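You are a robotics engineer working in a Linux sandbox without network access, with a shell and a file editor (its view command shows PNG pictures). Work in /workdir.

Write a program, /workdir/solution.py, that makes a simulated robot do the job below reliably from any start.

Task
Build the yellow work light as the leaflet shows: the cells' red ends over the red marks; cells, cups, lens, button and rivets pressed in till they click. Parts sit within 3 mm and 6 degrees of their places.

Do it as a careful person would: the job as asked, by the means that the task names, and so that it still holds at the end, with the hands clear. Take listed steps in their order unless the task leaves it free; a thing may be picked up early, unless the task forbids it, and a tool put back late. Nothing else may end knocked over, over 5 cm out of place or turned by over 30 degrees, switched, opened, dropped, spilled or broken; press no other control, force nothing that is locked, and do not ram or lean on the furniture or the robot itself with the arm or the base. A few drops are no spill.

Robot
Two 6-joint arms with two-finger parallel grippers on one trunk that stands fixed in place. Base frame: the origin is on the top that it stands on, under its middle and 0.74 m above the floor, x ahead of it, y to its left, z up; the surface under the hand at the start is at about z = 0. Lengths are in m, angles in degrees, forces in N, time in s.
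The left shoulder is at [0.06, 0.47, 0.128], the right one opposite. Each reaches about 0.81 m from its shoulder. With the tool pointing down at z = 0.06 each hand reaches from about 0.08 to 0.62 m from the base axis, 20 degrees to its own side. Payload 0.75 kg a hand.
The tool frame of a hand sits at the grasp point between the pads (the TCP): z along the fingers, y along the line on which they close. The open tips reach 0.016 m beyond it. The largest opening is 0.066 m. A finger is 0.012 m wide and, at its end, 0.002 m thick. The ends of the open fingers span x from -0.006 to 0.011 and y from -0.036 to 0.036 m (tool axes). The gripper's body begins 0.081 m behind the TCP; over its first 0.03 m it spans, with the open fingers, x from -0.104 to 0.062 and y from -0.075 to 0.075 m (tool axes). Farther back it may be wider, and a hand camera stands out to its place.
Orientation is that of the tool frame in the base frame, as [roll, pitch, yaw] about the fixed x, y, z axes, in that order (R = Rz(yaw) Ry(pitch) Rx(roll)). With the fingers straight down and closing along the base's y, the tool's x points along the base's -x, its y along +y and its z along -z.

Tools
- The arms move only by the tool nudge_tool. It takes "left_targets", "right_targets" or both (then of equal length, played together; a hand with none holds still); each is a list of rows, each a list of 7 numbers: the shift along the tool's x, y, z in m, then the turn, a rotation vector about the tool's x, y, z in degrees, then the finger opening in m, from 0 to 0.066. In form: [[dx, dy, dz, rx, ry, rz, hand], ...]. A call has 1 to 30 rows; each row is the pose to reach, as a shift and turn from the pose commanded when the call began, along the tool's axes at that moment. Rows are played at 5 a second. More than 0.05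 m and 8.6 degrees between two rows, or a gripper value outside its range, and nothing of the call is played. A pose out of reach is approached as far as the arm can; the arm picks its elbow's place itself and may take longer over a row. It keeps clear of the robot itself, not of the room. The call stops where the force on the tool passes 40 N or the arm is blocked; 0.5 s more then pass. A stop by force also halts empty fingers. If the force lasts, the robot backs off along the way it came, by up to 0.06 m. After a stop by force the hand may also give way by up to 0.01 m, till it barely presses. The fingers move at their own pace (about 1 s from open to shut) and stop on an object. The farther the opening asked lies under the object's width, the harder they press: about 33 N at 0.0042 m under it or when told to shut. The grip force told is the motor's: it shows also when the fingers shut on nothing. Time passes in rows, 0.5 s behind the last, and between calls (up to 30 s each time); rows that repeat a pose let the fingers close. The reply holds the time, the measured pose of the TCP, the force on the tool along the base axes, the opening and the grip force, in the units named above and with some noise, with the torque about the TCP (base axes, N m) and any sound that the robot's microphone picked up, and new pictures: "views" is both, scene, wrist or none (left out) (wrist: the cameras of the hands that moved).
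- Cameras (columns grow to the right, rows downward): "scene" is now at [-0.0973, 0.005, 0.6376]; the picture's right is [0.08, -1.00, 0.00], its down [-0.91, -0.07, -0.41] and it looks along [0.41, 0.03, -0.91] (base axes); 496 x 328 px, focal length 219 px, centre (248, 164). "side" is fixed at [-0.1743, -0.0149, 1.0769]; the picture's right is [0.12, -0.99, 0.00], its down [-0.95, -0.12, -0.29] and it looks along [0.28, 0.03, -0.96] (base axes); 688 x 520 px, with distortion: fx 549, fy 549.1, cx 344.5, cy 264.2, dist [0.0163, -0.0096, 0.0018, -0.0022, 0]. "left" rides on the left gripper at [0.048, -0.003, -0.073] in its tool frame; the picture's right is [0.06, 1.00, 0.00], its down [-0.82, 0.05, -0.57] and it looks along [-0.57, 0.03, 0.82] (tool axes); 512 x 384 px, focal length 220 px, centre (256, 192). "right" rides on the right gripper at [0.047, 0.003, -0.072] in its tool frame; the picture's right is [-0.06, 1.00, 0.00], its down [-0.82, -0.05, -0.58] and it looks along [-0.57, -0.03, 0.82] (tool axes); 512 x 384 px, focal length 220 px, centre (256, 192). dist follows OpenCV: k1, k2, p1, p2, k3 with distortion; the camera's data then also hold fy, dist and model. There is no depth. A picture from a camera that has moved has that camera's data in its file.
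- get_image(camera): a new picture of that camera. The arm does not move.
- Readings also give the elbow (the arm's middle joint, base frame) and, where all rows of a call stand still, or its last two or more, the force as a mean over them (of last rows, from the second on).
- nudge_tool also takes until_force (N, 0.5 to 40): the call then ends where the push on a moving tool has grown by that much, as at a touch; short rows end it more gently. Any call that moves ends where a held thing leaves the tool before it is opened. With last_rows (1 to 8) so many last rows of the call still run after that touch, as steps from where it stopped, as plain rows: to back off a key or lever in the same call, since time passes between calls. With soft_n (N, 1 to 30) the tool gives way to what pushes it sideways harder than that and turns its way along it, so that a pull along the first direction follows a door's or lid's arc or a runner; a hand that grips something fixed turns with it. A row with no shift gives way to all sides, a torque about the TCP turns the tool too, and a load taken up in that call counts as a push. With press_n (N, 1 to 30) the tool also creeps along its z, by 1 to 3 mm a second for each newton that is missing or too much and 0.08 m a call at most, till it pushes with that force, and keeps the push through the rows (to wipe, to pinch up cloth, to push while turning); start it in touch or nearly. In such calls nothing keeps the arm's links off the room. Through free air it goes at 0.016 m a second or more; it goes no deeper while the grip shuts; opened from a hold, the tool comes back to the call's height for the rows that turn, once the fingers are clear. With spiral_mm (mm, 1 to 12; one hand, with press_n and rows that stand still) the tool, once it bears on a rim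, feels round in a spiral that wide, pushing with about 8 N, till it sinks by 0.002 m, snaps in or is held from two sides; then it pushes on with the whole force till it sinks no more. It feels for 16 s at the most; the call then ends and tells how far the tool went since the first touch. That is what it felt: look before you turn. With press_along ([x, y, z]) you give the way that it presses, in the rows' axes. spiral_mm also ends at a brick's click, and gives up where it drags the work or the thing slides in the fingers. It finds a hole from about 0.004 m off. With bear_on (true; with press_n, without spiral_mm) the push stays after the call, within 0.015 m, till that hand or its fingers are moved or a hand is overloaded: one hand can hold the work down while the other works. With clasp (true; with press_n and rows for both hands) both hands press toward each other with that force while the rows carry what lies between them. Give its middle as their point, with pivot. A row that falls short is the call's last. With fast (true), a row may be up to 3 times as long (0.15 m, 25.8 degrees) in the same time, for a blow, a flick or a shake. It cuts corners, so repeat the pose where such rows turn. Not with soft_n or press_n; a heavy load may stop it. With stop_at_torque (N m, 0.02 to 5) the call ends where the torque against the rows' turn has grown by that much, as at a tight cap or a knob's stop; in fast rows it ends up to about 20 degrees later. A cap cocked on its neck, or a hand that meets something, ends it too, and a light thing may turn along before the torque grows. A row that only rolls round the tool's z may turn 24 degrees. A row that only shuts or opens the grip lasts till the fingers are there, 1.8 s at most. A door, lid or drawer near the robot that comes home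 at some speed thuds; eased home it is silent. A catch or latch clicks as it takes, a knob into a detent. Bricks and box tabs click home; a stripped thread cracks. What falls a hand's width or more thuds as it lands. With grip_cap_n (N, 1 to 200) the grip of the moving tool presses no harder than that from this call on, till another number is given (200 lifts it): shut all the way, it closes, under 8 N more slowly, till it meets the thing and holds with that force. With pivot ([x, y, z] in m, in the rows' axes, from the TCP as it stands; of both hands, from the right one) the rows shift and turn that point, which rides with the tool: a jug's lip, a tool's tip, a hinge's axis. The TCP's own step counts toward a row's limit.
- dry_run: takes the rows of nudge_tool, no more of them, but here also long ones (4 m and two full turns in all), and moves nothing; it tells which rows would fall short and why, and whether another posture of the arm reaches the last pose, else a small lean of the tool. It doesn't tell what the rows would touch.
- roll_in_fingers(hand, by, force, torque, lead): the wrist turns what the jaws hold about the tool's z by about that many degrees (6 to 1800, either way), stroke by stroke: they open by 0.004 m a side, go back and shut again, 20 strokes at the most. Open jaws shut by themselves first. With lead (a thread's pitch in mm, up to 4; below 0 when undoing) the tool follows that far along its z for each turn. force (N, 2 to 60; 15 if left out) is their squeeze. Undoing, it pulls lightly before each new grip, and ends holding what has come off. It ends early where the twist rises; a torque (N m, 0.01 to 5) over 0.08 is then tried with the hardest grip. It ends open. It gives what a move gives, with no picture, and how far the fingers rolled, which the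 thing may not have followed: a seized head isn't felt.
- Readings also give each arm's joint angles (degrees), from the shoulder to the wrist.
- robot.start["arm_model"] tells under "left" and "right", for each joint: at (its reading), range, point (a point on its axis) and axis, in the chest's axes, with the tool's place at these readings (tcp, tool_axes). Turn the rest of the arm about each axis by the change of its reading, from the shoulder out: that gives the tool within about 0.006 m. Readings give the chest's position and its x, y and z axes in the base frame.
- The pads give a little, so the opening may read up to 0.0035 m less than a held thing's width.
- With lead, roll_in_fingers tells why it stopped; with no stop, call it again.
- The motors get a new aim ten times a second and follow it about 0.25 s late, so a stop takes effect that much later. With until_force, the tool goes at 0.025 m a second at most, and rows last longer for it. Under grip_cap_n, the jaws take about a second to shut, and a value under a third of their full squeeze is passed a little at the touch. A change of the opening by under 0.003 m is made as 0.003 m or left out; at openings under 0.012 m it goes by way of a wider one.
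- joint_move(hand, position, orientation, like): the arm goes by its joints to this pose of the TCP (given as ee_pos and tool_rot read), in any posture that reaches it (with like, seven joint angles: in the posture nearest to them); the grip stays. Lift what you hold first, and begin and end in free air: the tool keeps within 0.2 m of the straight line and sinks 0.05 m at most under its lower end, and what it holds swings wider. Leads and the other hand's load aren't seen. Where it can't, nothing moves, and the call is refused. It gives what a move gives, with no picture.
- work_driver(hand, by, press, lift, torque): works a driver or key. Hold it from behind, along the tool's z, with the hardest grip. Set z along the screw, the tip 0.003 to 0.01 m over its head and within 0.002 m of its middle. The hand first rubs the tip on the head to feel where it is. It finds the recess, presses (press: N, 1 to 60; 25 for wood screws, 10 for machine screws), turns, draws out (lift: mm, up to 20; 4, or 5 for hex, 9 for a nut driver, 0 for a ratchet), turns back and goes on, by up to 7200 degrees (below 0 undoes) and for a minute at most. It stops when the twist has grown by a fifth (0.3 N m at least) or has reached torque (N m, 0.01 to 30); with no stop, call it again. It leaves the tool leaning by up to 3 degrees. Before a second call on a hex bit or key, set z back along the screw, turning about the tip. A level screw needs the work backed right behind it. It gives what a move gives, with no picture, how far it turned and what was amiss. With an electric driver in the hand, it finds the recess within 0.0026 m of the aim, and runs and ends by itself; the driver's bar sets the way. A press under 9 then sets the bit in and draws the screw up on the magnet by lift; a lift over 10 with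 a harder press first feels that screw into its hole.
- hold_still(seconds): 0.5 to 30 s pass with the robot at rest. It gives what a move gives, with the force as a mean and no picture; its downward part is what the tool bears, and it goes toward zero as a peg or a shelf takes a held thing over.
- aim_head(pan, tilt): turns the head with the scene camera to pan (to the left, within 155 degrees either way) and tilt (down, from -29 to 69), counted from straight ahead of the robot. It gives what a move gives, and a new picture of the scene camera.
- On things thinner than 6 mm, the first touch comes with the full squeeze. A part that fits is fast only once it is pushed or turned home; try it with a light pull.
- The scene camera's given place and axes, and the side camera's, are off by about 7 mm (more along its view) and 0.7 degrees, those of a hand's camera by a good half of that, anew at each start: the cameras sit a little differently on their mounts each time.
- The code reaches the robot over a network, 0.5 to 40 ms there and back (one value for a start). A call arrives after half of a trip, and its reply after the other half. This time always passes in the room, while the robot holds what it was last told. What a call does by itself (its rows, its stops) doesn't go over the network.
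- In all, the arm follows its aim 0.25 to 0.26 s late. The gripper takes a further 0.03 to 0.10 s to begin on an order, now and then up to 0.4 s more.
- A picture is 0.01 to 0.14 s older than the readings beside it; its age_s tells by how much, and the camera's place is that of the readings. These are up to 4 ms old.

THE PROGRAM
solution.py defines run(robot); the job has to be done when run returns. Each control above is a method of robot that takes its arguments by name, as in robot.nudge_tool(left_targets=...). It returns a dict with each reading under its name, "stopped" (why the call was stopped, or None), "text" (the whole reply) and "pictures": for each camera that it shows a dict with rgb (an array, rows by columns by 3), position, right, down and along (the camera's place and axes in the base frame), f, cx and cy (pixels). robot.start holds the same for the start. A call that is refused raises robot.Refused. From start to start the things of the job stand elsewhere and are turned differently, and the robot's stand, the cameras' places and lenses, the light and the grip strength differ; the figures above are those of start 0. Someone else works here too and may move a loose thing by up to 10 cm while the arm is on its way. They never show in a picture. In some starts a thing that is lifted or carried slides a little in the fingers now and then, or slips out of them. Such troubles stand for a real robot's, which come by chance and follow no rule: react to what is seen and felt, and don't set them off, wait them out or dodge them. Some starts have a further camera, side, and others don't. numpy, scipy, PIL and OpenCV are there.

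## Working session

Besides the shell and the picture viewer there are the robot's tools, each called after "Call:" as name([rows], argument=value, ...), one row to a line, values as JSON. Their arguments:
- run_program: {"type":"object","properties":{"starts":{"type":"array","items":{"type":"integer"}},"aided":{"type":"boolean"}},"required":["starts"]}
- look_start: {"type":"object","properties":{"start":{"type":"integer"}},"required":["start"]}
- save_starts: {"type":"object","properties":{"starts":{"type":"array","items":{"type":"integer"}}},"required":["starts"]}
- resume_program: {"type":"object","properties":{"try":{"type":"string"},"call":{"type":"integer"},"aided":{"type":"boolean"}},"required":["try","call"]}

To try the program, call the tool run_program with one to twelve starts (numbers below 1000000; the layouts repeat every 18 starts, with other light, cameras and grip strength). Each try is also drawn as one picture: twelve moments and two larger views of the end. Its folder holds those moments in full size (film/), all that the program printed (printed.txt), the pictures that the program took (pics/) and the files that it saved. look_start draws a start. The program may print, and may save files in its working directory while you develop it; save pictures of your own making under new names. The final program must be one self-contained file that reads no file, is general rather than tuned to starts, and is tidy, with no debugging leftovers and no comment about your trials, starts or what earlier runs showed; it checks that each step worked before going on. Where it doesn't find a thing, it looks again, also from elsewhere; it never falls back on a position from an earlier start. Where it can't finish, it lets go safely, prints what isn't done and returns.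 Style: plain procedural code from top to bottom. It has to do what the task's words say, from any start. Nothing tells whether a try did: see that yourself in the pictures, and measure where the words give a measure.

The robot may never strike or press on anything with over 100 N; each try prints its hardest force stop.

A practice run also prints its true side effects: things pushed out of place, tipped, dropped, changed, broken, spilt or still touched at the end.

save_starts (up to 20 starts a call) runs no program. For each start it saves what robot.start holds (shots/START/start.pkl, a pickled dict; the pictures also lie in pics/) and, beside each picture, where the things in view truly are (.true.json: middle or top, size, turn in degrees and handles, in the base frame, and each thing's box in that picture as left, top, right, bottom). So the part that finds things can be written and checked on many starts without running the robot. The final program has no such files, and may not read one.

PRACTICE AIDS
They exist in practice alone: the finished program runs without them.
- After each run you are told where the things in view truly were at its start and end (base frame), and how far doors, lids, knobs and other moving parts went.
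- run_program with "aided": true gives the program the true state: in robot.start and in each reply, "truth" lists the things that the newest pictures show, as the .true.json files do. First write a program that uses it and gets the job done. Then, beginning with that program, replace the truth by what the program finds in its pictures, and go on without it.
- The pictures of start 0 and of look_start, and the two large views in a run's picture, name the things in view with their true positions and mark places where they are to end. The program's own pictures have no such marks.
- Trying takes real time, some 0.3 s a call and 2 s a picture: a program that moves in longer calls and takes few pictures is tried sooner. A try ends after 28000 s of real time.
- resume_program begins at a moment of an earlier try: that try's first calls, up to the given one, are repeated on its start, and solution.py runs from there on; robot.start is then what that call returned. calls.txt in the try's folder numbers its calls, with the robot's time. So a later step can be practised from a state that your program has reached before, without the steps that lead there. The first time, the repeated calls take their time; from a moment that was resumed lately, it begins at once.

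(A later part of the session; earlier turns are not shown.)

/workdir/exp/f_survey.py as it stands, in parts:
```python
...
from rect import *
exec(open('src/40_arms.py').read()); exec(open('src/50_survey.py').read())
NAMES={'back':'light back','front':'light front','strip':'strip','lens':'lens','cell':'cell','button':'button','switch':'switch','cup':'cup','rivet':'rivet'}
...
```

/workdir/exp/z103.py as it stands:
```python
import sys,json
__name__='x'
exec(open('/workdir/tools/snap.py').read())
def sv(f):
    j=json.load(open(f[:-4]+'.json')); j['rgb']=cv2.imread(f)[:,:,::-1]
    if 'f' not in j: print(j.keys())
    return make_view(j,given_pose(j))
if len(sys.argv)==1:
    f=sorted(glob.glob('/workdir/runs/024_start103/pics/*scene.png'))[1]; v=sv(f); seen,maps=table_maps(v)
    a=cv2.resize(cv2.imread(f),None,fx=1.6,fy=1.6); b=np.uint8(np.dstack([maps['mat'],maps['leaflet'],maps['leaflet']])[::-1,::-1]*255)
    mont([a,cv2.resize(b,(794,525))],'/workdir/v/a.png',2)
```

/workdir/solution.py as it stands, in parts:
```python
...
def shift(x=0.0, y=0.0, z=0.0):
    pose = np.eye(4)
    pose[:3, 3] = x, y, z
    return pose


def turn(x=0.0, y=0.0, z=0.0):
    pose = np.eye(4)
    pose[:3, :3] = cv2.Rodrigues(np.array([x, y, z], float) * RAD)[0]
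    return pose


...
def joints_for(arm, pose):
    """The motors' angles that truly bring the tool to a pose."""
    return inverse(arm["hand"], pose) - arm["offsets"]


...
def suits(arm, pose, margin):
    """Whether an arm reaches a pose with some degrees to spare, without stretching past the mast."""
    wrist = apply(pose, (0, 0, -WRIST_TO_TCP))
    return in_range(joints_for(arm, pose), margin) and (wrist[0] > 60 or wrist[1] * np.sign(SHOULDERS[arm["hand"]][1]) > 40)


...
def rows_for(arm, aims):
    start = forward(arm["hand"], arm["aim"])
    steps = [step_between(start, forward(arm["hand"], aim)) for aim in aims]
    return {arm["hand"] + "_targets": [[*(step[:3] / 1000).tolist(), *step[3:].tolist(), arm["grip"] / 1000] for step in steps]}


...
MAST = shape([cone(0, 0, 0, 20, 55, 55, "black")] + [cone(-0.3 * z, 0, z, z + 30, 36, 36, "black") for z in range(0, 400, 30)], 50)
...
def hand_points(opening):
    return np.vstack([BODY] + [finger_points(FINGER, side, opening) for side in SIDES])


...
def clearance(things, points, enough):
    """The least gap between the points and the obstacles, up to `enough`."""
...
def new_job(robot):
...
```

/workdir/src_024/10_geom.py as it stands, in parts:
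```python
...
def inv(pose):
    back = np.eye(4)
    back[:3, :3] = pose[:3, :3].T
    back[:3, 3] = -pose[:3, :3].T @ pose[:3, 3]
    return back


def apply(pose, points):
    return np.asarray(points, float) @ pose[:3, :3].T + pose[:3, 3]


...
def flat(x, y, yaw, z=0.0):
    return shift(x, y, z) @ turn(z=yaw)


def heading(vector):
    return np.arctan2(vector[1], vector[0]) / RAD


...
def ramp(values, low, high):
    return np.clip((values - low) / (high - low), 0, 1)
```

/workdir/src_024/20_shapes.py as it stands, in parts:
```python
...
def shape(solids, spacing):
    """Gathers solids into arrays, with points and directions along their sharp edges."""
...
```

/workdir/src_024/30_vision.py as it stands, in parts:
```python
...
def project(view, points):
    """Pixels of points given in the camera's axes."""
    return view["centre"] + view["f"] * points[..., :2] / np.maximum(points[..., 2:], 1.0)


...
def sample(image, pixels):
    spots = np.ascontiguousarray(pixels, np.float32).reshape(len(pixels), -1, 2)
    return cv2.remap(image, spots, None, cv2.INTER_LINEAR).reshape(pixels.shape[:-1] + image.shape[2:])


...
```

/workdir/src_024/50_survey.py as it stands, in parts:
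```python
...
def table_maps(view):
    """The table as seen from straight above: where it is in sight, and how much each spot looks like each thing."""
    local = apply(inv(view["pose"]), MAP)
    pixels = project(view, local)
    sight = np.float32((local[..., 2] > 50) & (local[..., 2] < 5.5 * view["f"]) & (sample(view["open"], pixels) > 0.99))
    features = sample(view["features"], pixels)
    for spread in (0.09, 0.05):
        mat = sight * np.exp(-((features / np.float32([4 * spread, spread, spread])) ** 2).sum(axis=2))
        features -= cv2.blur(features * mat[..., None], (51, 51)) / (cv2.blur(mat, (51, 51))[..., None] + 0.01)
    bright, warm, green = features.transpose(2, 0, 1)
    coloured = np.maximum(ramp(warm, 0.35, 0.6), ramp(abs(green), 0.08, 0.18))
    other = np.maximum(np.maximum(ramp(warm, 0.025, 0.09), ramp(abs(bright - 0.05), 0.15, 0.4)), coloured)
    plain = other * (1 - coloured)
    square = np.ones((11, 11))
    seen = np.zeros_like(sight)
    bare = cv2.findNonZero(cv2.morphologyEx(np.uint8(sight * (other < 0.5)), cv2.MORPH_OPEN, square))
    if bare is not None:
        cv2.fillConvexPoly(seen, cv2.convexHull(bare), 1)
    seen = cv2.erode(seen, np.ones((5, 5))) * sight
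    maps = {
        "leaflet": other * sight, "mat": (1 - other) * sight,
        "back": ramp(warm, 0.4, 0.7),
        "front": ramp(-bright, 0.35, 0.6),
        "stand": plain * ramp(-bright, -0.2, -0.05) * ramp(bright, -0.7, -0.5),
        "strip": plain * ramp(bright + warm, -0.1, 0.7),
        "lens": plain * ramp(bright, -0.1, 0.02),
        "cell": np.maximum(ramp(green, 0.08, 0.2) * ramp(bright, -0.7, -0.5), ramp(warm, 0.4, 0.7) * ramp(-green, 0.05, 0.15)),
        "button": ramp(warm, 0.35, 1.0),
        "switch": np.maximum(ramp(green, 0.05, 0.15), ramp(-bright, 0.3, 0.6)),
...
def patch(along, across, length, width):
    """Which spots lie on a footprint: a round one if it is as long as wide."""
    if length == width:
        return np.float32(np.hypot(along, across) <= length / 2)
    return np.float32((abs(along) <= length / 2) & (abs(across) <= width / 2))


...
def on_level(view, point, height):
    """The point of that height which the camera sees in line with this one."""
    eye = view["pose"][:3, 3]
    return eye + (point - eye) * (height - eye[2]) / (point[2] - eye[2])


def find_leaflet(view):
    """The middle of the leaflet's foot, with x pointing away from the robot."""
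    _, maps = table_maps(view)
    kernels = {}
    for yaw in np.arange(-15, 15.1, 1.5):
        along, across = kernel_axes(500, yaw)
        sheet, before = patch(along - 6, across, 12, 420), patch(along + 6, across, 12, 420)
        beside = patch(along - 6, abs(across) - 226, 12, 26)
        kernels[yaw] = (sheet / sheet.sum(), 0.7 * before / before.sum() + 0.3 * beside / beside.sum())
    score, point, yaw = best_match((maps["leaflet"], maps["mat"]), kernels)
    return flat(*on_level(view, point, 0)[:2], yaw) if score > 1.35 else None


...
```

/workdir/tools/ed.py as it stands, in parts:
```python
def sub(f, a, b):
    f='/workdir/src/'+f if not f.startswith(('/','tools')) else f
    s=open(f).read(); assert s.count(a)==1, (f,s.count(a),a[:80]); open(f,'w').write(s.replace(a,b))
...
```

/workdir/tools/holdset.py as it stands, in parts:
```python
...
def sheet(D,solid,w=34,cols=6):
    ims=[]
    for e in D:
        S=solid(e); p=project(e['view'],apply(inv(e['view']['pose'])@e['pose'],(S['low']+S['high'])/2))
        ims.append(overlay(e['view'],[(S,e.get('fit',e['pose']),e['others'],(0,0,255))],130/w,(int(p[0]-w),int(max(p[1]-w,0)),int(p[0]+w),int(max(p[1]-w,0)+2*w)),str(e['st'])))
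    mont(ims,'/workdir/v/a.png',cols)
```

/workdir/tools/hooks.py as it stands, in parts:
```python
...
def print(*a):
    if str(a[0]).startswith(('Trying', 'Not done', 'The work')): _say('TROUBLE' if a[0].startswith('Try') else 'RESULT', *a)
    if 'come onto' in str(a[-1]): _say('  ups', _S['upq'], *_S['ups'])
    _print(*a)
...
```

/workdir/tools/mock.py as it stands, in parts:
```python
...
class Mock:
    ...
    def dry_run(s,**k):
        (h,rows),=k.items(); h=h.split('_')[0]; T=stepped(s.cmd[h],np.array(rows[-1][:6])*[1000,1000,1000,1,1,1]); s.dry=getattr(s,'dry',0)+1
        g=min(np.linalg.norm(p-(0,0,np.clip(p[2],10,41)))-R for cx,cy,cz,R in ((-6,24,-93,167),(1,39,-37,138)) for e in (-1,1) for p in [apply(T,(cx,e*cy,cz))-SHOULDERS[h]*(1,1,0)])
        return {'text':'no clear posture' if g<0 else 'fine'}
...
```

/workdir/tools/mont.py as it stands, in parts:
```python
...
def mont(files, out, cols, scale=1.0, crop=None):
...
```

```bash
cd /workdir; cat > /tmp/e.py <<'E'
exec(open('/workdir/tools/ed.py').read())
sub('50_survey.py','''        sheet, before = patch(along - 6, across, 12, 420), patch(along + 6, across, 12, 420)
        beside = patch(along - 6, abs(across) - 226, 12, 26)
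        kernels[yaw] = (sheet / sheet.sum(), 0.7 * before / before.sum() + 0.3 * beside / beside.sum())
    score, point, yaw = best_match((maps["leaflet"], maps["mat"]), kernels)
    return flat(*on_level(view, point, 0)[:2], yaw) if score > 1.35 else None''','''        foot, sheet = patch(along - 6, across, 12, 420), patch(along - 70, across, 116, 400)
        before, beside = patch(along + 6, across, 12, 420), patch(along - 6, abs(across) - 226, 12, 26)
        kernels[yaw] = (foot / foot.sum() + sheet / sheet.sum(), 0.7 * before / before.sum() + 0.3 * beside / beside.sum())
    score, point, yaw = best_match((maps["leaflet"], maps["mat"]), kernels)
    return flat(*on_level(view, point, 0)[:2], yaw) if score > 2.35 else None''')
E
python3 /tmp/e.py; tools/mk.sh; head -20 tools/snap.py
cat > exp/leaf2.py <<'E'
import sys,json,re
sys.argv.append('x')
exec(open('/workdir/exp/z103.py').read())
_bm=best_match
def best_match(i,k):
    global LAST
    LAST=_bm(i,k); return LAST
for d in sorted(glob.glob('/workdir/runs/0[12]*')):
    fs=sorted(glob.glob(d+'/pics/*scene.png'))
    if len(fs)<2 or not os.path.exists(d+'/trace.txt'): continue
    m=re.search(r'stock leaf \[([^\]]*)\]',open(d+'/trace.txt').read())
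    if not m: continue
    old=np.array(m.group(1).split(),float)
    L=find_leaflet(sv(fs[1]))
    new=np.r_[L[:2,3],heading(L[:,0])] if L is not None else old*np.nan
    print(os.path.basename(d),'%.2f'%LAST[0],new.round(),'' if abs(new-old).max()<3 else '   <<<<< %s'%old)
E
OMP_NUM_THREADS=1 python3 exp/leaf2.py 2>&1 | awk '{printf "%s | ", $0; if (NR%3==0) print ""}'
```

```text
2106 solution.py
import sys,glob,pickle,os,time
sys.path.insert(0,'/workdir/tools')
exec(''.join(open(f).read() for f in sorted(glob.glob('/workdir/src/[0-9]*.py'))))
from mont import mont
from data import label
np.set_printoptions(precision=2,suppress=True,linewidth=200)
_C={}
def rundir(run,start=None): return glob.glob(f'/workdir/runs/{run:03d}_start{"*" if start is None else start}')[0]
def snaps(d):
    if d not in _C: _C.clear(); _C[d]=pickle.load(open(d+'/snaps.pkl','rb'))
    return _C[d]
def renew(job):
    b=job.get('back')
    if b and 'solids' in b:
        n=min(i for i,x in enumerate(b['solids']) if x[2]=='green'); b['solids']=SOLIDS['back']+b['solids'][n:]; b['shape']=shape(b['solids'],2.5)
def snap(d,call):
    S=snaps(d); k=[i for i,s in enumerate(S) if s[0]>=call][0]; n,h,st,pic,tr=S[k]; job=pickle.loads(st); arm=job['arms'][h]; renew(job)
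    F=sorted((f for f in glob.glob(f'{d}/pics/*.png') if f.endswith(('left.png','right.png')) and not os.path.basename(f).startswith('000')),key=lambda f:int(os.path.basename(f).split('_')[0]))
    pic=dict(pic,rgb=cv2.imread(F[k])[:,:,::-1]); view=make_view(pic,tool(arm)@arm['mount']); hide_fingers(view,arm['mount'],arm['opening']); view['picture']=pic; view['call']=n; view['truth']=tr
    return job,arm,view
012_start18 2.85 [483. -36.  -2.]  | 012_start20 2.85 [536. 170.  -2.]  | 013_start18 2.85 [483. -36.  -2.]  | 
014_start18 2.86 [483. -36.  -2.]  | 014_start23 2.89 [463.  28.   2.]  | 014_start32 2.67 [504.   6.   0.]  | 
014_start35 2.80 [487.  -6.   2.]  | 016_start18 2.85 [483. -36.  -2.]  | 016_start23 2.88 [463.  28.   2.]  | 
016_start32 2.68 [504.   6.   0.]  | 016_start35 2.80 [487.  -8.   2.]  | 017_start36 2.85 [497. -43.   2.]  | 
017_start37 2.55 [558. -55.  -2.]  | 017_start38 2.87 [550. 170.  -2.]  | 017_start39 2.79 [564.  18.   2.]  | 
017_start40 2.88 [477. 196.  -6.]  | 017_start41 2.47 [495.  20.   0.]  | 017_start42 2.59 [544.  26.  -2.]  | 
017_start43 2.80 [522.  95.  -2.]  | 018_start44 2.73 [560. -45.   0.]  | 018_start45 2.83 [449. -24.   0.]  | 
018_start46 2.82 [504.  41.   0.]  | 018_start47 2.81 [534. -93.   0.]  | 018_start48 2.83 [562. 103.  -2.]  | 
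018_start49 2.76 [453.  63.   0.]  | 018_start50 2.83 [481.  -2.   0.]  | 018_start51 2.86 [441. -41.  -2.]  | 
018_start52 2.83 [497.  12.  -2.]  | 018_start53 2.75 [502.   4.   0.]  | 018_start54 2.85 [479. -24.   0.]  | 
018_start55 2.59 [526. -75.   2.]  | 019_start56 2.88 [538. 160.  -2.]  | 019_start57 2.81 [564.  20.   0.]  | 
019_start58 2.83 [487. 178.  -6.]  | 019_start66 2.82 [560. 105.  -2.]  | 019_start67 2.78 [439.  65.   0.]  | 
019_start69 2.80 [439. -51.  -2.]  | 019_start71 2.80 [516.   4.   0.]  | 019_start72 2.86 [508. -38.   2.]  | 
021_start59 2.90 [477.  18.   2.]  | 021_start60 2.58 [540.  41.  -2.]  | 021_start61 2.86 [485. 103.  -2.]  | 
021_start62 2.17 [nan nan nan]    <<<<< [560.3 -52.7   1.5] | 021_start63 2.83 [451. -18.   0.]  | 021_start64 2.86 [485.  43.   2.]  | 
021_start65 2.87 [552. -87.  -2.]  | 021_start68 2.79 [508. -18.   2.]  | 021_start70 2.81 [473. -14.  -2.]  | 
021_start87 2.81 [441. -38.  -2.]  | 021_start89 2.81 [508.   4.   0.]  | 021_start90 2.79 [510. -49.   2.]  | 
022_start73 2.59 [548. -75.   0.]  | 022_start74 2.87 [536. 182.  -2.]  | 022_start75 2.83 [568.  20.   2.]  | 
022_start76 2.88 [471. 164.  -4.]  | 022_start77 2.83 [489.  34.   0.]  | 022_start78 2.60 [548.  28.  -2.]  | 
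022_start79 2.83 [485.  93.   2.]  | 022_start80 2.60 [581. -51.   2.]  | 022_start81 2.80 [441. -28.   0.]  | 
022_start82 2.81 [512.  51.   2.]  | 022_start83 2.89 [534. -91.  -2.]  | 022_start84 2.84 [548. 105.  -2.]  | 
023_start73 2.58 [548. -77.   0.]  | 023_start85 2.77 [449.  77.   0.]  | 023_start86 2.82 [473.  -8.   0.]  | 
023_start88 2.78 [493.  10.  -2.]  | 023_start91 2.57 [546. -59.   0.]  | 023_start92 2.87 [550. 178.  -2.]  | 
023_start93 2.82 [548.  32.  -2.]  | 023_start94 2.88 [463. 180.  -6.]  | 023_start95 2.84 [489.  20.   2.]  | 
023_start96 2.60 [548.  47.  -2.]  | 023_start97 2.87 [483. 105.   2.]  | 023_start98 2.73 [558. -49.   0.]  | 
024_start100 2.85 [502.  45.   2.]  | 024_start101 2.88 [544. -87.  -3.]  | 024_start102 2.86 [550. 103.  -2.]  | 
024_start103 2.71 [435.  75.   0.]    <<<<< [128.8 235.  -12. ] | 024_start104 2.82 [479.   8.   0.]  | 024_start105 2.81 [427. -28.  -2.]  | 
024_start106 2.80 [493.  -8.   2.]  | 024_start107 2.82 [499.  12.   2.]  | 024_start108 2.80 [506. -47.   2.]  | 
024_start91 2.58 [546. -59.   0.]  | 024_start98 2.74 [558. -47.   0.]  | 024_start99 2.85 [443. -16.  -2.]  | 
025_start107 2.78 [497.  18.   2.]    <<<<< [498.7   5.6   1.5] | 
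```

```bash
cd /workdir; cat > /tmp/e.py <<'E'
exec(open('/workdir/tools/ed.py').read())
sub('50_survey.py','''        foot, sheet = patch(along - 6, across, 12, 420), patch(along - 70, across, 116, 400)
        before, beside = patch(along + 6, across, 12, 420), patch(along - 6, abs(across) - 226, 12, 26)
        kernels[yaw] = (foot / foot.sum() + sheet / sheet.sum(), 0.7 * before / before.sum() + 0.3 * beside / beside.sum())
''','''        foot, behind = patch(along - 6, across, 12, 420), patch(along - 70, across, 116, 400)
        before, beside = patch(along + 6, across, 12, 420), patch(along - 6, abs(across) - 226, 12, 26)
        kernels[yaw] = (foot / foot.sum(), 0.7 * before / before.sum() + 0.3 * beside / beside.sum() - behind / behind.sum())
''')
sub('50_survey.py','score > 2.35','score > 1.35')
E
python3 /tmp/e.py; OMP_NUM_THREADS=1 python3 exp/leaf2.py > /tmp/leaf.txt 2>&1; grep "<<<" /tmp/leaf.txt; sort -k2 -n /tmp/leaf.txt | head -8; wc -l /tmp/leaf.txt
```

```text
021_start62 1.17 [nan nan nan]    <<<<< [560.3 -52.7   1.5]
024_start103 1.71 [435.  75.   0.]    <<<<< [128.8 235.  -12. ]
025_start107 1.78 [497.  18.   2.]    <<<<< [498.7   5.6   1.5]
021_start62 1.17 [nan nan nan]    <<<<< [560.3 -52.7   1.5]
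017_start41 1.47 [495.  20.   0.] 
017_start37 1.55 [558. -55.  -2.] 
023_start91 1.57 [546. -59.   0.] 
021_start60 1.58 [540.  41.  -2.] 
023_start73 1.58 [548. -77.   0.] 
024_start91 1.58 [546. -59.   0.] 
017_start42 1.59 [544.  26.  -2.] 
88 /tmp/leaf.txt
```

```bash
cd /workdir; ls runs | tail -5; cut -c1-330 runs/025_start107/trace.txt | tail -40; grep -n "out of reach" -r runs/02*/*.txt | cut -c1-300 | head
```

```text
024_start108
024_start91
024_start98
024_start99
025_start107
652  1226  stock leaf [498.7   5.6   1.5] back(219,-23) rivet(341,323) rivet(350,95) rivet(140,77) stand(247,259) rivet(128,178) 0.8s
654  1230  stock leaf [498.7   5.6   1.5] back(219,-23) rivet(341,323) rivet(350,95) rivet(140,77) stand(247,259) rivet(126,176) 0.1s
656  1234  stock leaf [498.7   5.6   1.5] back(219,-23) rivet(341,323) rivet(350,95) rivet(140,77) stand(247,259) rivet(126,176) 0.1s
658  1238  stock leaf [498.7   5.6   1.5] back(219,-23) rivet(341,323) rivet(350,95) rivet(140,77) stand(247,259) rivet(126,176) 0.1s
658  1238 TROUBLE Trying again: no button is in sight
658  1238 STEP 10 button
660  1242  stock leaf [498.7   5.6   1.5] back(219,-23) rivet(341,323) rivet(350,95) rivet(140,77) stand(249,261) button(503,234) rivet(131,175) 0.8s
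663  1250   fit button r28 s0.46 n24 step [-1.3 -1.3  0.   0.  -0.  -0. ] at [501.8 232.3   0.   -0. ] 0.0s
663  1250   fit button r28 s0.46 n24 step [-1.3 -1.3  0.   0.  -0.  -0. ] at [501.8 232.3   0.   -0. ] 0.0s
665  1255   fit button r50 s0.51 n21 step [-1.7 -2.5 -0.  -0.  -0.  -0. ] at [501.4 231.1  -0.    0. ] 0.0s
665  1255   fit button r28 s0.50 n20 step [-1.7 -2.6 -0.  -0.  -0.  -0. ] at [501.3 231.   -0.    0. ] 0.0s
667  1258   fit button r110 s0.57 n20 step [-1.8 -2.2 -0.  -0.  -0.   0. ] at [501.3 231.5  -0.    0. ] 0.1s
669  1264   fit button r28 s0.47 n25 step [ 0.4  0.9  0.   0.   0.  -0. ] at [501.7 232.3   0.   -0. ] 0.0s
669  1264  inspect button False
669  1264 STEP 10 button
672  1272  stock leaf [498.7   5.6   1.5] back(219,-23) rivet(341,323) rivet(350,95) rivet(140,77) stand(249,261) rivet(131,175) 0.8s
673  1274  stock leaf [498.7   5.6   1.5] back(219,-23) rivet(341,323) rivet(350,95) rivet(140,77) stand(249,261) rivet(131,174) 0.8s
674  1276  stock leaf [498.7   5.6   1.5] back(219,-23) rivet(341,323) rivet(350,95) rivet(140,77) stand(249,259) rivet(131,173) 0.8s
675  1278  stock leaf [498.7   5.6   1.5] back(219,-23) rivet(341,323) rivet(350,95) rivet(140,77) stand(247,261) rivet(129,174) 0.8s
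676  1281  stock leaf [498.7   5.6   1.5] back(219,-23) rivet(341,323) rivet(350,95) rivet(140,77) stand(249,239) rivet(133,171) 0.9s
677  1284  stock leaf [498.7   5.6   1.5] back(219,-23) rivet(341,323) rivet(350,95) rivet(140,77) stand(249,259) rivet(131,173) 0.7s
679  1289  stock leaf [498.7   5.6   1.5] back(219,-23) rivet(341,323) rivet(350,95) rivet(140,77) stand(249,259) rivet(130,170) 0.1s
681  1293  stock leaf [498.7   5.6   1.5] back(219,-23) rivet(341,323) rivet(350,95) rivet(140,77) stand(249,259) rivet(130,170) 0.1s
683  1297  stock leaf [498.7   5.6   1.5] back(219,-23) rivet(341,323) rivet(350,95) rivet(140,77) stand(249,259) rivet(130,170) 0.1s
685  1300  stock leaf [498.7   5.6   1.5] back(219,-23) rivet(341,323) rivet(350,95) rivet(140,77) rivet(130,170) stand(251,262) 0.8s
688  1309  stock leaf [498.7   5.6   1.5] back(219,-23) rivet(341,323) rivet(350,95) rivet(140,77) stand(247,259) rivet(128,178) 0.9s
690  1313  stock leaf [498.7   5.6   1.5] back(219,-23) rivet(341,323) rivet(350,95) rivet(140,77) stand(247,259) rivet(126,178) 0.1s
692  1317  stock leaf [498.7   5.6   1.5] back(219,-23) rivet(341,323) rivet(350,95) rivet(140,77) stand(247,259) rivet(126,178) 0.1s
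694  1320  stock leaf [498.7   5.6   1.5] back(219,-23) rivet(341,323) rivet(350,95) rivet(140,77) stand(247,259) rivet(126,178) 0.1s
694  1320 TROUBLE Trying again: no button is in sight
694  1320 STEP 10 button
696  1325  stock leaf [498.7   5.6   1.5] back(219,-23) rivet(341,323) rivet(350,95) rivet(140,77) stand(249,261) button(503,234) rivet(131,175) 0.8s
699  1334   fit button r28 s0.48 n25 step [-1.4 -1.2 -0.   0.  -0.  -0. ] at [501.6 232.4  -0.   -0. ] 0.0s
699  1334   fit button r28 s0.48 n25 step [-1.4 -1.2 -0.   0.  -0.  -0. ] at [501.6 232.4  -0.   -0. ] 0.0s
701  1337   fit button r50 s0.48 n20 step [-1.9 -1.8 -0.  -0.   0.   0. ] at [501.1 231.8  -0.   -0. ] 0.0s
701  1337   fit button r28 s0.49 n20 step [-1.9 -1.8 -0.  -0.   0.   0. ] at [501.2 231.8  -0.   -0. ] 0.0s
703  1341   fit button r110 s0.58 n21 step [-1.8 -2.6 -0.  -0.  -0.   0. ] at [501.2 231.   -0.    0. ] 0.1s
705  1345   fit button r28 s0.49 n26 step [ 0.7  1.3  0.   0.   0.  -0. ] at [502.  232.3  -0.   -0. ] 0.0s
705  1345  inspect button False
707  1352 END cpu 61
runs/025_start107/trace.txt:17:425   759    SHORT 3 0.7 ['stopped', 'text', 'time', 'left hand out of reach, approached as far as the arm can', "left joints allow a turn about the tool's z of", 'chest position', 'chest axes', 'head pan, tilt', 'truth', 'pictures'] ["left hand out of reach, approache
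runs/025_start107/trace.txt:18:426   760    SHORT 3 0.7 ['stopped', 'text', 'time', 'left hand out of reach, approached as far as the arm can', "left joints allow a turn about the tool's z of", 'chest position', 'chest axes', 'head pan, tilt', 'truth', 'pictures'] ["left hand out of reach, approache
runs/025_start107/trace.txt:19:427   760    SHORT 3 0.7 ['stopped', 'text', 'time', 'left hand out of reach, approached as far as the arm can', "left joints allow a turn about the tool's z of", 'chest position', 'chest axes', 'head pan, tilt', 'truth', 'pictures'] ["left hand out of reach, approache
runs/025_start107/trace.txt:20:428   761    SHORT 3 0.8 ['stopped', 'text', 'time', 'left hand out of reach, approached as far as the arm can', "left joints allow a turn about the tool's z of", 'chest position', 'chest axes', 'head pan, tilt', 'truth', 'pictures'] ["left hand out of reach, approache
runs/025_start107/trace.txt:29:443   782    SHORT 3 0.7 ['stopped', 'text', 'time', 'left hand out of reach, approached as far as the arm can', "left joints allow a turn about the tool's z of", 'chest position', 'chest axes', 'head pan, tilt', 'truth', 'pictures'] ["left hand out of reach, approache
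runs/025_start107/trace.txt:30:444   783    SHORT 3 0.7 ['stopped', 'text', 'time', 'left hand out of reach, approached as far as the arm can', "left joints allow a turn about the tool's z of", 'chest position', 'chest axes', 'head pan, tilt', 'truth', 'pictures'] ["left hand out of reach, approache
runs/025_start107/trace.txt:31:445   783    SHORT 3 0.7 ['stopped', 'text', 'time', 'left hand out of reach, approached as far as the arm can', "left joints allow a turn about the tool's z of", 'chest position', 'chest axes', 'head pan, tilt', 'truth', 'pictures'] ["left hand out of reach, approache
runs/025_start107/trace.txt:40:461   805    SHORT 3 0.7 ['stopped', 'text', 'time', 'left hand out of reach, approached as far as the arm can', "left joints allow a turn about the tool's z of", 'chest position', 'chest axes', 'head pan, tilt', 'truth', 'pictures'] ["left hand out of reach, approache
runs/025_start107/trace.txt:41:462   806    SHORT 3 0.7 ['stopped', 'text', 'time', 'left hand out of reach, approached as far as the arm can', "left joints allow a turn about the tool's z of", 'chest position', 'chest axes', 'head pan, tilt', 'truth', 'pictures'] ["left hand out of reach, approache
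```

```bash
cd /workdir; cat > /tmp/z.py <<'E'
import sys
sys.argv.append('x')
exec(open('/workdir/exp/z103.py').read())
out=[]
for d in ('021_start62','017_start41'):
    f=sorted(glob.glob('/workdir/runs/%s/pics/*scene.png'%d))[1]; v=sv(f); seen,maps=table_maps(v)
    a=cv2.resize(cv2.imread(f),None,fx=1.4,fy=1.4); b=np.uint8(np.dstack([maps['mat'],maps['leaflet'],maps['leaflet']])[::-1,::-1]*255)
    out+=[a,cv2.resize(b,a.shape[1::-1])]
mont(out,'/workdir/v/a.png',2)
E
python3 /tmp/z.py; grep -m3 "out of reach" runs/025_start107/trace.txt | cut -c200-900
```

```text
d pan, tilt', 'truth', 'pictures'] ["left hand out of reach, approached as far as the arm can: row 1 (row 1: the arm would meet the robot's body; short by 0.006 m and 1.0 degrees)", "left joints allow a turn about the tool's z of: [0.0, -270.0]"]
d pan, tilt', 'truth', 'pictures'] ["left hand out of reach, approached as far as the arm can: row 1 (row 1: the arm would meet the robot's body; short by 0.005 m and 1.0 degrees)", "left joints allow a turn about the tool's z of: [0.0, -270.0]"]
d pan, tilt', 'truth', 'pictures'] ["left hand out of reach, approached as far as the arm can: row 1 (row 1: the arm would meet the robot's body; short by 0.005 m and 1.0 degrees)", "left joints allow a turn about the tool's z of: [0.0, -270.0]"]
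```

View /workdir/v/a.png

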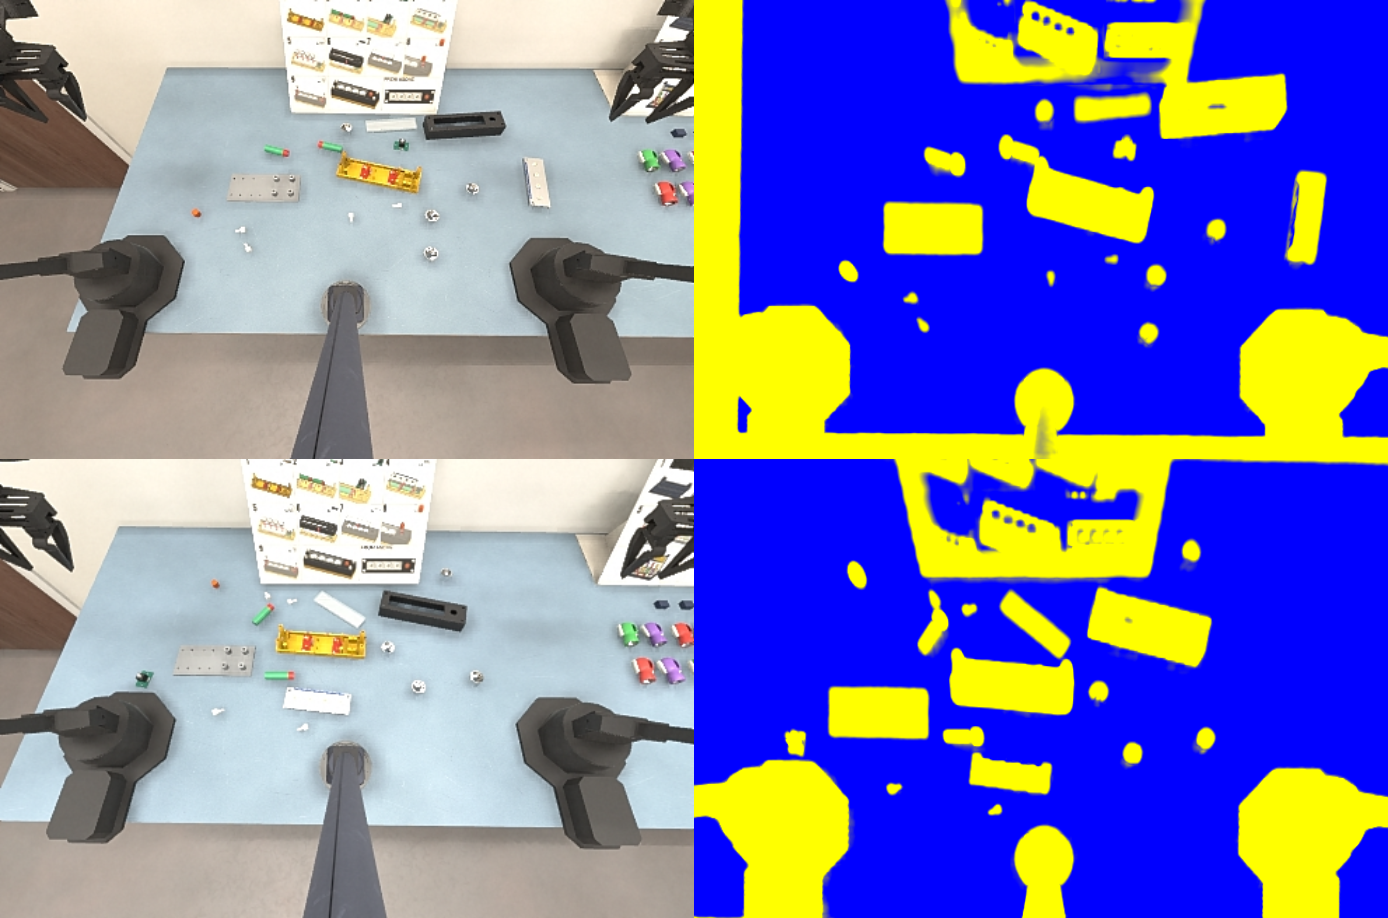

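```bash
cd /workdir; grep -n "def make_view" -A32 src/30_vision.py; cat > /tmp/z.py <<'E'
import sys
sys.argv.append('x')
exec(open('/workdir/exp/z103.py').read())
import re
R=[]
for d in sorted(glob.glob('/workdir/runs/0[12]*')):
    fs=sorted(glob.glob(d+'/pics/*scene.png'))
    if len(fs)<2 or not os.path.exists(d+'/trace.txt') or '025' in d or 'start103' in d: continue
    m=re.search(r'stock leaf \[([^\]]*)\]',open(d+'/trace.txt').read())
    if not m: continue
    L=flat(*np.array(m.group(1).split(),float)); v=sv(fs[1])
    def f(P): return sample(v['features'],project(v,apply(inv(v['pose'])@L,P)))
    ys=np.arange(-200,200,4.)
    a=f(np.c_[8+0*ys,ys,0*ys]); b=f(np.c_[-8+0*ys,ys,0*ys]); g=np.stack(np.meshgrid(np.arange(12,128,4.),ys,[0]),-1).reshape(-1,3); c=f(g)
    R.append(np.r_[np.percentile(a[:,1],(10,50)),np.percentile(b[:,1],(50,80)),np.percentile(c[:,1],(10,50)),np.median(a[:,0]),np.median(b[:,0])])
R=np.array(R); print(np.percentile(R,(0,5,50,95,100),axis=0))
E
python3 /tmp/z.py
```

```text
18:def make_view(picture, pose):
19-    rgb = cv2.GaussianBlur(np.asarray(picture["rgb"], np.float32), (0, 0), 0.7)
20-    return {
21-        "rgb": rgb,
22-        "features": colour_features(rgb),
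23-        "pose": pose,
24-        "f": float(picture["f"]),
25-        "centre": np.float32([picture["cx"], picture["cy"]]) - 0.5,
26-        "open": np.ones(rgb.shape[:2], np.float32),
27-        "maps": {},
28-    }
29-
30-
31-def project(view, points):
32-    """Pixels of points given in the camera's axes."""
33-    return view["centre"] + view["f"] * points[..., :2] / np.maximum(points[..., 2:], 1.0)
34-
35-
36-def rays(view, pixels):
37-    pixels = np.asarray(pixels, float)
38-    return np.concatenate([(pixels - view["centre"]) / view["f"], np.ones(pixels.shape[:-1] + (1,))], axis=-1)
39-
40-
41-def sample(image, pixels):
42-    spots = np.ascontiguousarray(pixels, np.float32).reshape(len(pixels), -1, 2)
43-    return cv2.remap(image, spots, None, cv2.INTER_LINEAR).reshape(pixels.shape[:-1] + image.shape[2:])
44-
45-
46-def likeness(view, surface):
47-    if surface not in view["maps"]:
48-        middle, spread = np.float32(COLOURS[SURFACES[surface]])
49-        off = (view["features"] - middle) / spread
50-        view["maps"][surface] = (1 + np.einsum("ijk,ijk->ij", off, off) / 6) ** -4.5
[[ 0.11  0.13  0.01  0.01  0.11  0.18 -0.01 -0.24]
 [ 0.14  0.17  0.01  0.01  0.17  0.22  0.06 -0.19]
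 [ 0.17  0.2   0.01  0.02  0.22  0.25  0.14 -0.13]
 [ 0.21  0.22  0.03  0.22  0.25  0.27  0.22 -0.09]
 [ 0.23  0.24  0.05  0.22  0.26  0.29  0.23 -0.08]]
```

```bash
cd /workdir; cat > /tmp/e.py <<'E'
exec(open('/workdir/tools/ed.py').read())
sub('50_survey.py','''    features = sample(view["features"], pixels)
    for spread''','''    features = sample(view["features"], pixels)
    covered = sight * ramp(features[..., 1], 0.05, 0.12)
    for spread''')
sub('50_survey.py','''"leaflet": other * sight, "mat": (1 - other) * sight,''','''"leaflet": covered, "mat": sight - covered,''')
E
python3 /tmp/e.py; OMP_NUM_THREADS=1 python3 exp/leaf2.py > /tmp/leaf.txt 2>&1; grep "<<<" /tmp/leaf.txt; sort -k2 -n /tmp/leaf.txt | head -8; wc -l /tmp/leaf.txt
```

```text
012_start18 1.85 [483. -41.  -2.]    <<<<< [483.3 -36.5  -1.5]
013_start18 1.85 [483. -41.  -2.]    <<<<< [483.3 -36.5  -1.5]
014_start18 1.85 [483. -41.  -2.]    <<<<< [483.3 -36.5  -1.5]
016_start18 1.85 [483. -41.  -2.]    <<<<< [483.3 -36.5  -1.5]
017_start39 1.80 [566.  24.   0.]    <<<<< [564.3  18.2   1.5]
017_start42 1.65 [544.  22.  -2.]    <<<<< [544.   26.3  -1.5]
017_start43 1.81 [524.  87.   0.]    <<<<< [521.8  95.2  -1.5]
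018_start49 1.85 [455.  59.   0.]    <<<<< [452.9  62.8   0. ]
019_start67 1.84 [441.  61.   0.]    <<<<< [438.7  64.8   0. ]
021_start68 1.84 [510. -12.   0.]    <<<<< [507.6 -18.2   1.5]
021_start70 1.82 [473. -18.  -2.]    <<<<< [473.2 -14.2  -1.5]
022_start80 1.70 [581. -30.  -2.]    <<<<< [580.5 -50.6   1.5]
023_start85 1.85 [451.  71.   0.]    <<<<< [448.9  77.    0. ]
023_start91 1.63 [546. -55.  -2.]    <<<<< [546.1 -58.7   0. ]
023_start96 1.63 [550.  43.  -2.]    <<<<< [548.1  46.6  -1.5]
024_start103 1.82 [437.  69.   0.]    <<<<< [128.8 235.  -12. ]
024_start91 1.62 [546. -55.  -2.]    <<<<< [546.1 -58.7   0. ]
025_start107 1.80 [497.  30.   2.]    <<<<< [498.7   5.6   1.5]
017_start37 1.61 [560. -57.  -2.] 
018_start55 1.61 [526. -73.   2.] 
023_start73 1.61 [550. -75.   0.] 
022_start73 1.62 [548. -75.   0.] 
024_start91 1.62 [546. -55.  -2.]    <<<<< [546.1 -58.7   0. ]
021_start62 1.63 [558. -53.   0.] 
023_start91 1.63 [546. -55.  -2.]    <<<<< [546.1 -58.7   0. ]
023_start96 1.63 [550.  43.  -2.]    <<<<< [548.1  46.6  -1.5]
88 /tmp/leaf.txt
```

```bash
cd /workdir; cat > /tmp/z.py <<'E'
import sys
sys.argv.append('x')
exec(open('/workdir/exp/z103.py').read())
out=[]
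for d in ('022_start80','017_start43','023_start91','021_start68'):
    f=sorted(glob.glob('/workdir/runs/%s/pics/*scene.png'%d))[1]; v=sv(f); L=find_leaflet(v)
    a=cv2.resize(cv2.imread(f),None,fx=3,fy=3,interpolation=cv2.INTER_CUBIC)
    for y in (-210,0,210):
        p=(project(v,apply(inv(v['pose'])@L,np.array([[0,y,0.]])))[0]+.5)*3; cv2.circle(a,tuple(np.int32(p)),3,(0,0,255),-1)
    out+=[a[50:400,400:1150]]
mont(out,'/workdir/v/a.png',2)
E
python3 /tmp/z.py
```

```text
(no output)
```

View /workdir/v/a.png

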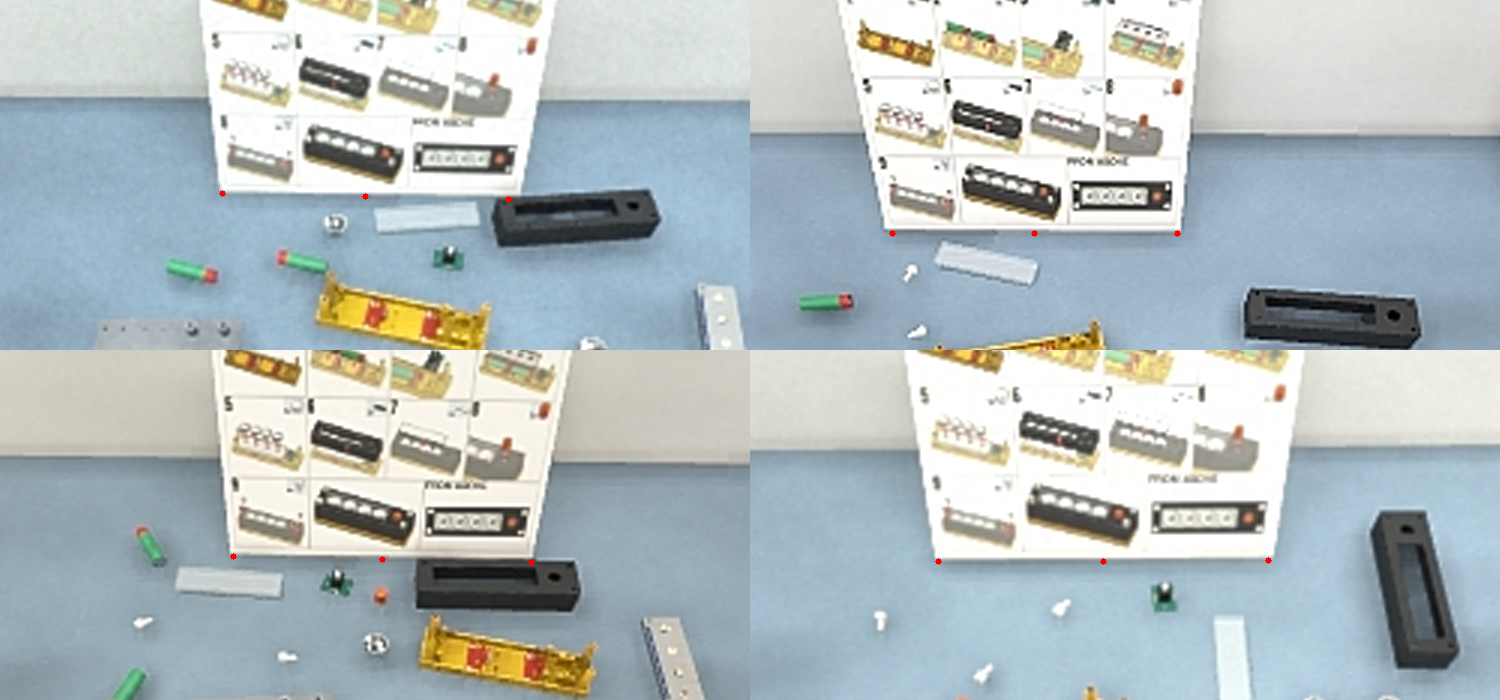

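```bash
cd /workdir; cut -c1-260 runs/025_start107/trace.txt | sed -n '1,16p;21,22p'; grep -E "solve" runs/024_start107/trace.txt | tail -9 | cut -c1-220; grep -rn "no clear posture" --include=*.txt runs | head -3 | cut -c1-500
```

```text
397     0 STEP 10 button
399   708   reset left [ -2 -22 -11   1   2  -1]
401   713   fit button r28 s0.90 n48 step [-0.7 -1.7  0.3 -0.   0.  -0. ] at [495.8 253.6   0.2  -0. ] 0.0s
401   713  inspect button True
401   713  plan button cost 8.1 left open 27 tool [493.8 260.9  26.3 180.  -20.  -75. ] -> [ 146.7  -56.9   65.1 -179.9  -20.1  -13.9] 0.6s
404   720   fit button r9 s0.97 n68 step [ 0.2 -0.   0.4 -0.  -0.  -0. ] at [496.  253.6   0.6  -0. ] 0.0s
404   720   align 0 from [-0.1  0.4 -1.   0.1  0.  -0.2] to [-0.1  0.4 -1.   0.1  0.  -0.2] trim [ -1  -5   5  -6  -2 -11]
407   724   sink -0.5,0.5,6.4/4 -0.3,0.5,1.4/5 -0.6,0.7,-1.7/5 miss [-0.6  0.7 -1.7  0.1  0.1 -0.1]
408   726   grip 13.0 32.6
410   727   hold True step [ 0.1 -0.   0.1 -0.  -0.  -0. ] open 13.0
414   740   fit back r10 s0.91 n226 step [ 0.2  0.2  0.7  0.1  0.2 -0.1] at [ 217.3  -20.7   -0.1 -149. ] 0.1s
414   740   sight [23. -0.] doubt 0.73 foreseen 0.52
417   746   hold True step [ 0.5  0.2 -1.1  0.1 -0.   0. ] open 14.6
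417   746   track [-0.4 -0.6 -0.6  0.1 -0.   0. ]
421   755   align 4 from [-1.   0.7 -2.2  0.8  0.2  0.1] to [-0.4 -0.4  0.4 -0.1  0.   0.2] trim [  8  -9 -10  11  19  14]
424   759   sink 0.6,0.1,9.6/5 0.8,-0.1,3.4/4 1.0,-0.3,3.0/6 miss [ 1.  -0.3  3.  -0.1 -0.2  0.1]
429   763   press -0.0,-0.0,-0.0/5 -0.0,-0.0,-0.0/4 -0.0,-0.0,-0.0/5 0.0,-0.1,-0.0/5 2.5,-8.5,23.3/-5
432   766   reset left [ -2 -33  -1  -4   1  -5]
 21    53   solve right 6 agree 5 waist 0.0 off [ 0.   0.4 -0.  -2.1 -2.6 -1.4] mount [-0.6 -0.1  0.1 -0.   0.3  0.2] back [291.5 -51.7  84.4] 0.3s
 23    57   solve right 7 agree 6 waist 0.0 off [ 0.   0.4  0.  -2.1 -2.7 -1.3] mount [-0.7 -0.1  0.  -0.1  0.3  0.2] back [291.4 -51.9  84.3] 0.3s
 58   124   solve left 1 agree 1 waist 1.1 off [ 0.5 -0.1 -0.  -0.2 -0.1  4.4] mount [ 0.2  0.   0.   0.  -0.1 -0. ] back [ 217.6  -21.4 -149.2] 0.0s
 61   133   solve left 2 agree 2 waist 1.2 off [ 0.3  0.1 -0.5 -0.1  0.4  4.2] mount [ 0.2 -0.4  0.  -0.2 -0.1 -0. ] back [ 216.6  -21.  -149.1] 0.1s
 64   140   solve left 3 agree 3 waist 1.2 off [ 0.2  0.2 -0.6  0.   0.4  4. ] mount [ 0.3 -0.2  0.1 -0.1 -0.1 -0. ] back [ 216.5  -21.1 -149. ] 0.1s
 66   143   solve left 4 agree 4 waist 1.1 off [ 0.3  0.1 -0.5 -0.1  0.4  4.2] mount [ 0.4 -0.4  0.1 -0.2 -0.2 -0.1] back [ 217.   -21.1 -149.1] 0.1s
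 69   150   solve left 5 agree 5 waist 1.1 off [ 0.3  0.1 -0.5 -0.1  0.4  4.3] mount [ 0.5 -0.4 -0.  -0.2 -0.2 -0.1] back [ 217.   -21.  -149.1] 0.2s
 71   154   solve left 6 agree 6 waist 1.2 off [ 0.2  0.1 -0.5 -0.   0.4  4.2] mount [ 0.5 -0.5  0.1 -0.2 -0.2 -0.1] back [ 216.6  -20.8 -149.1] 0.2s
 73   159   solve left 7 agree 7 waist 1.2 off [ 0.2  0.1 -0.4 -0.   0.4  4.2] mount [ 0.4 -0.5 -0.  -0.2 -0.1 -0.1] back [ 216.3  -20.5 -149.1] 0.3s
runs/004_start14/printed.txt:24:{'stopped': None, 'text': 'right hand would fall short: row 2 (row 2: the arm is stretched; short by 0.259 m and 0.0 degrees; no clear posture reaches the last pose from here)', 'right hand would fall short': 'row 2 (row 2: the arm is stretched; short by 0.259 m and 0.0 degrees; no clear posture reaches the last pose from here)', 'pictures': {}}
runs/009_start1/printed.txt:2:{'stopped': None, 'text': "right hand would fall short: row 1 (row 1: the arm would meet the robot's body; short by 0.063 m and 20.0 degrees; no clear posture reaches the last pose from here; it does with the tool turned by [0.0, 15.0, 0.0] degrees about the base axes)", 'right hand would fall short': "row 1 (row 1: the arm would meet the robot's body; short by 0.063 m and 20.0 degrees; no clear posture reaches the last pose from here; it does with the tool turned b
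runs/009_start4/printed.txt:2:{'stopped': None, 'text': "right hand would fall short: row 1 (row 1: the arm would meet the robot's body; short by 0.063 m and 20.0 degrees; no clear posture reaches the last pose from here; it does with the tool turned by [-11.0, 11.0, 0.0] degrees about the base axes)", 'right hand would fall short': "row 1 (row 1: the arm would meet the robot's body; short by 0.063 m and 20.0 degrees; no clear posture reaches the last pose from here; it does with the tool turned
```

```bash
cd /workdir; cp solution.py /tmp/keep_solution.py; (cat src/[0-9]*.py; cat <<'E'


def run(robot):
    import pickle
    job = new_job(robot); rng = np.random.default_rng(1); out = []
    while len(out) < 500:
        arm = job["arms"][rng.choice(["left", "right"])]
        pose = shift(rng.uniform(0, 230), rng.uniform(-160, 160), rng.uniform(10, 130)) @ turn(z=rng.uniform(0, 360)) @ turn(y=180 + rng.uniform(-32, 32)) @ turn(x=rng.uniform(-6, 6))
        opening = float(rng.choice([0, 22, 66]))
        if not suits(arm, pose, 3): continue
        gap = clearance([(MAST, np.eye(4), 14)], apply(pose, hand_points(opening)), 40)
        if not -10 < gap < 30: continue
        q = joints_for(arm, pose)
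        text = robot.dry_run(**rows_for(dict(arm, grip=opening), [q]))["text"]
        out.append((arm["hand"], pose, opening, gap, text))
    pickle.dump(out, open("mast.pkl", "wb"))
E
) > solution.py
```

```text
(no output)
```

Call:
run_program(starts=[107], aided=true)

```text
start 107: the program ran to its end; ended at 5 s after 500 calls; force stops 0; side effects: none; picture: runs/026_start107/film.png
truly, at the start (base frame, m): work light back middle [0.279, -0.048, 0.022], turned 85.0 degrees; switch board middle [0.361, 0.227, 0.012], turned 62.0 degrees; lamp strip middle [0.114, -0.25, 0.006], turned 2.0 degrees; work light front middle [0.421, -0.332, 0.017], turned 3.0 degrees; lithium cell middle [0.071, 0.325, 0.009], turned 39.0 degrees; lithium cell middle [0.491, 0.301, 0.009], turned -162.0 degrees; beam cup middle [0.366, -0.23, 0.008], turned -142.0 degrees; beam cup middle [0.253, 0.111, 0.008], turned 29.0 degrees; beam cup middle [0.365, -0.019, 0.008], turned -176.0 degrees; beam cup middle [0.298, -0.204, 0.008], turned 1.0 degrees; bar lens middle [0.423, 0.105, 0.006], turned -68.0 degrees; rubber button middle [0.494, 0.252, 0.009], turned -136.0 degrees; push rivet middle [0.346, 0.101, 0.006], turned 20.0 degrees; push rivet middle [0.334, 0.324, 0.006], turned 91.0 degrees; push rivet middle [0.144, 0.077, 0.006], turned 43.0 degrees; push rivet middle [0.129, 0.178, 0.006], turned 125.0 degrees
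truly, at the end (base frame, m): work light back middle [0.279, -0.048, 0.022], turned 85.0 degrees; switch board middle [0.361, 0.227, 0.012], turned 62.0 degrees; lamp strip middle [0.114, -0.25, 0.006], turned 2.0 degrees; work light front middle [0.421, -0.332, 0.017], turned 3.0 degrees; lithium cell middle [0.071, 0.325, 0.009], turned 39.0 degrees; lithium cell middle [0.491, 0.301, 0.009], turned -162.0 degrees; beam cup middle [0.366, -0.23, 0.008], turned -142.0 degrees; beam cup middle [0.253, 0.111, 0.008], turned 29.0 degrees; beam cup middle [0.365, -0.019, 0.008], turned -176.0 degrees; beam cup middle [0.298, -0.204, 0.008], turned 1.0 degrees; bar lens middle [0.423, 0.105, 0.006], turned -68.0 degrees; rubber button middle [0.494, 0.252, 0.009], turned -136.0 degrees; push rivet middle [0.346, 0.101, 0.006], turned 20.0 degrees; push rivet middle [0.334, 0.324, 0.006], turned 91.0 degrees; push rivet middle [0.144, 0.077, 0.006], turned 43.0 degrees; push rivet middle [0.129, 0.178, 0.006], turned 125.0 degrees
```

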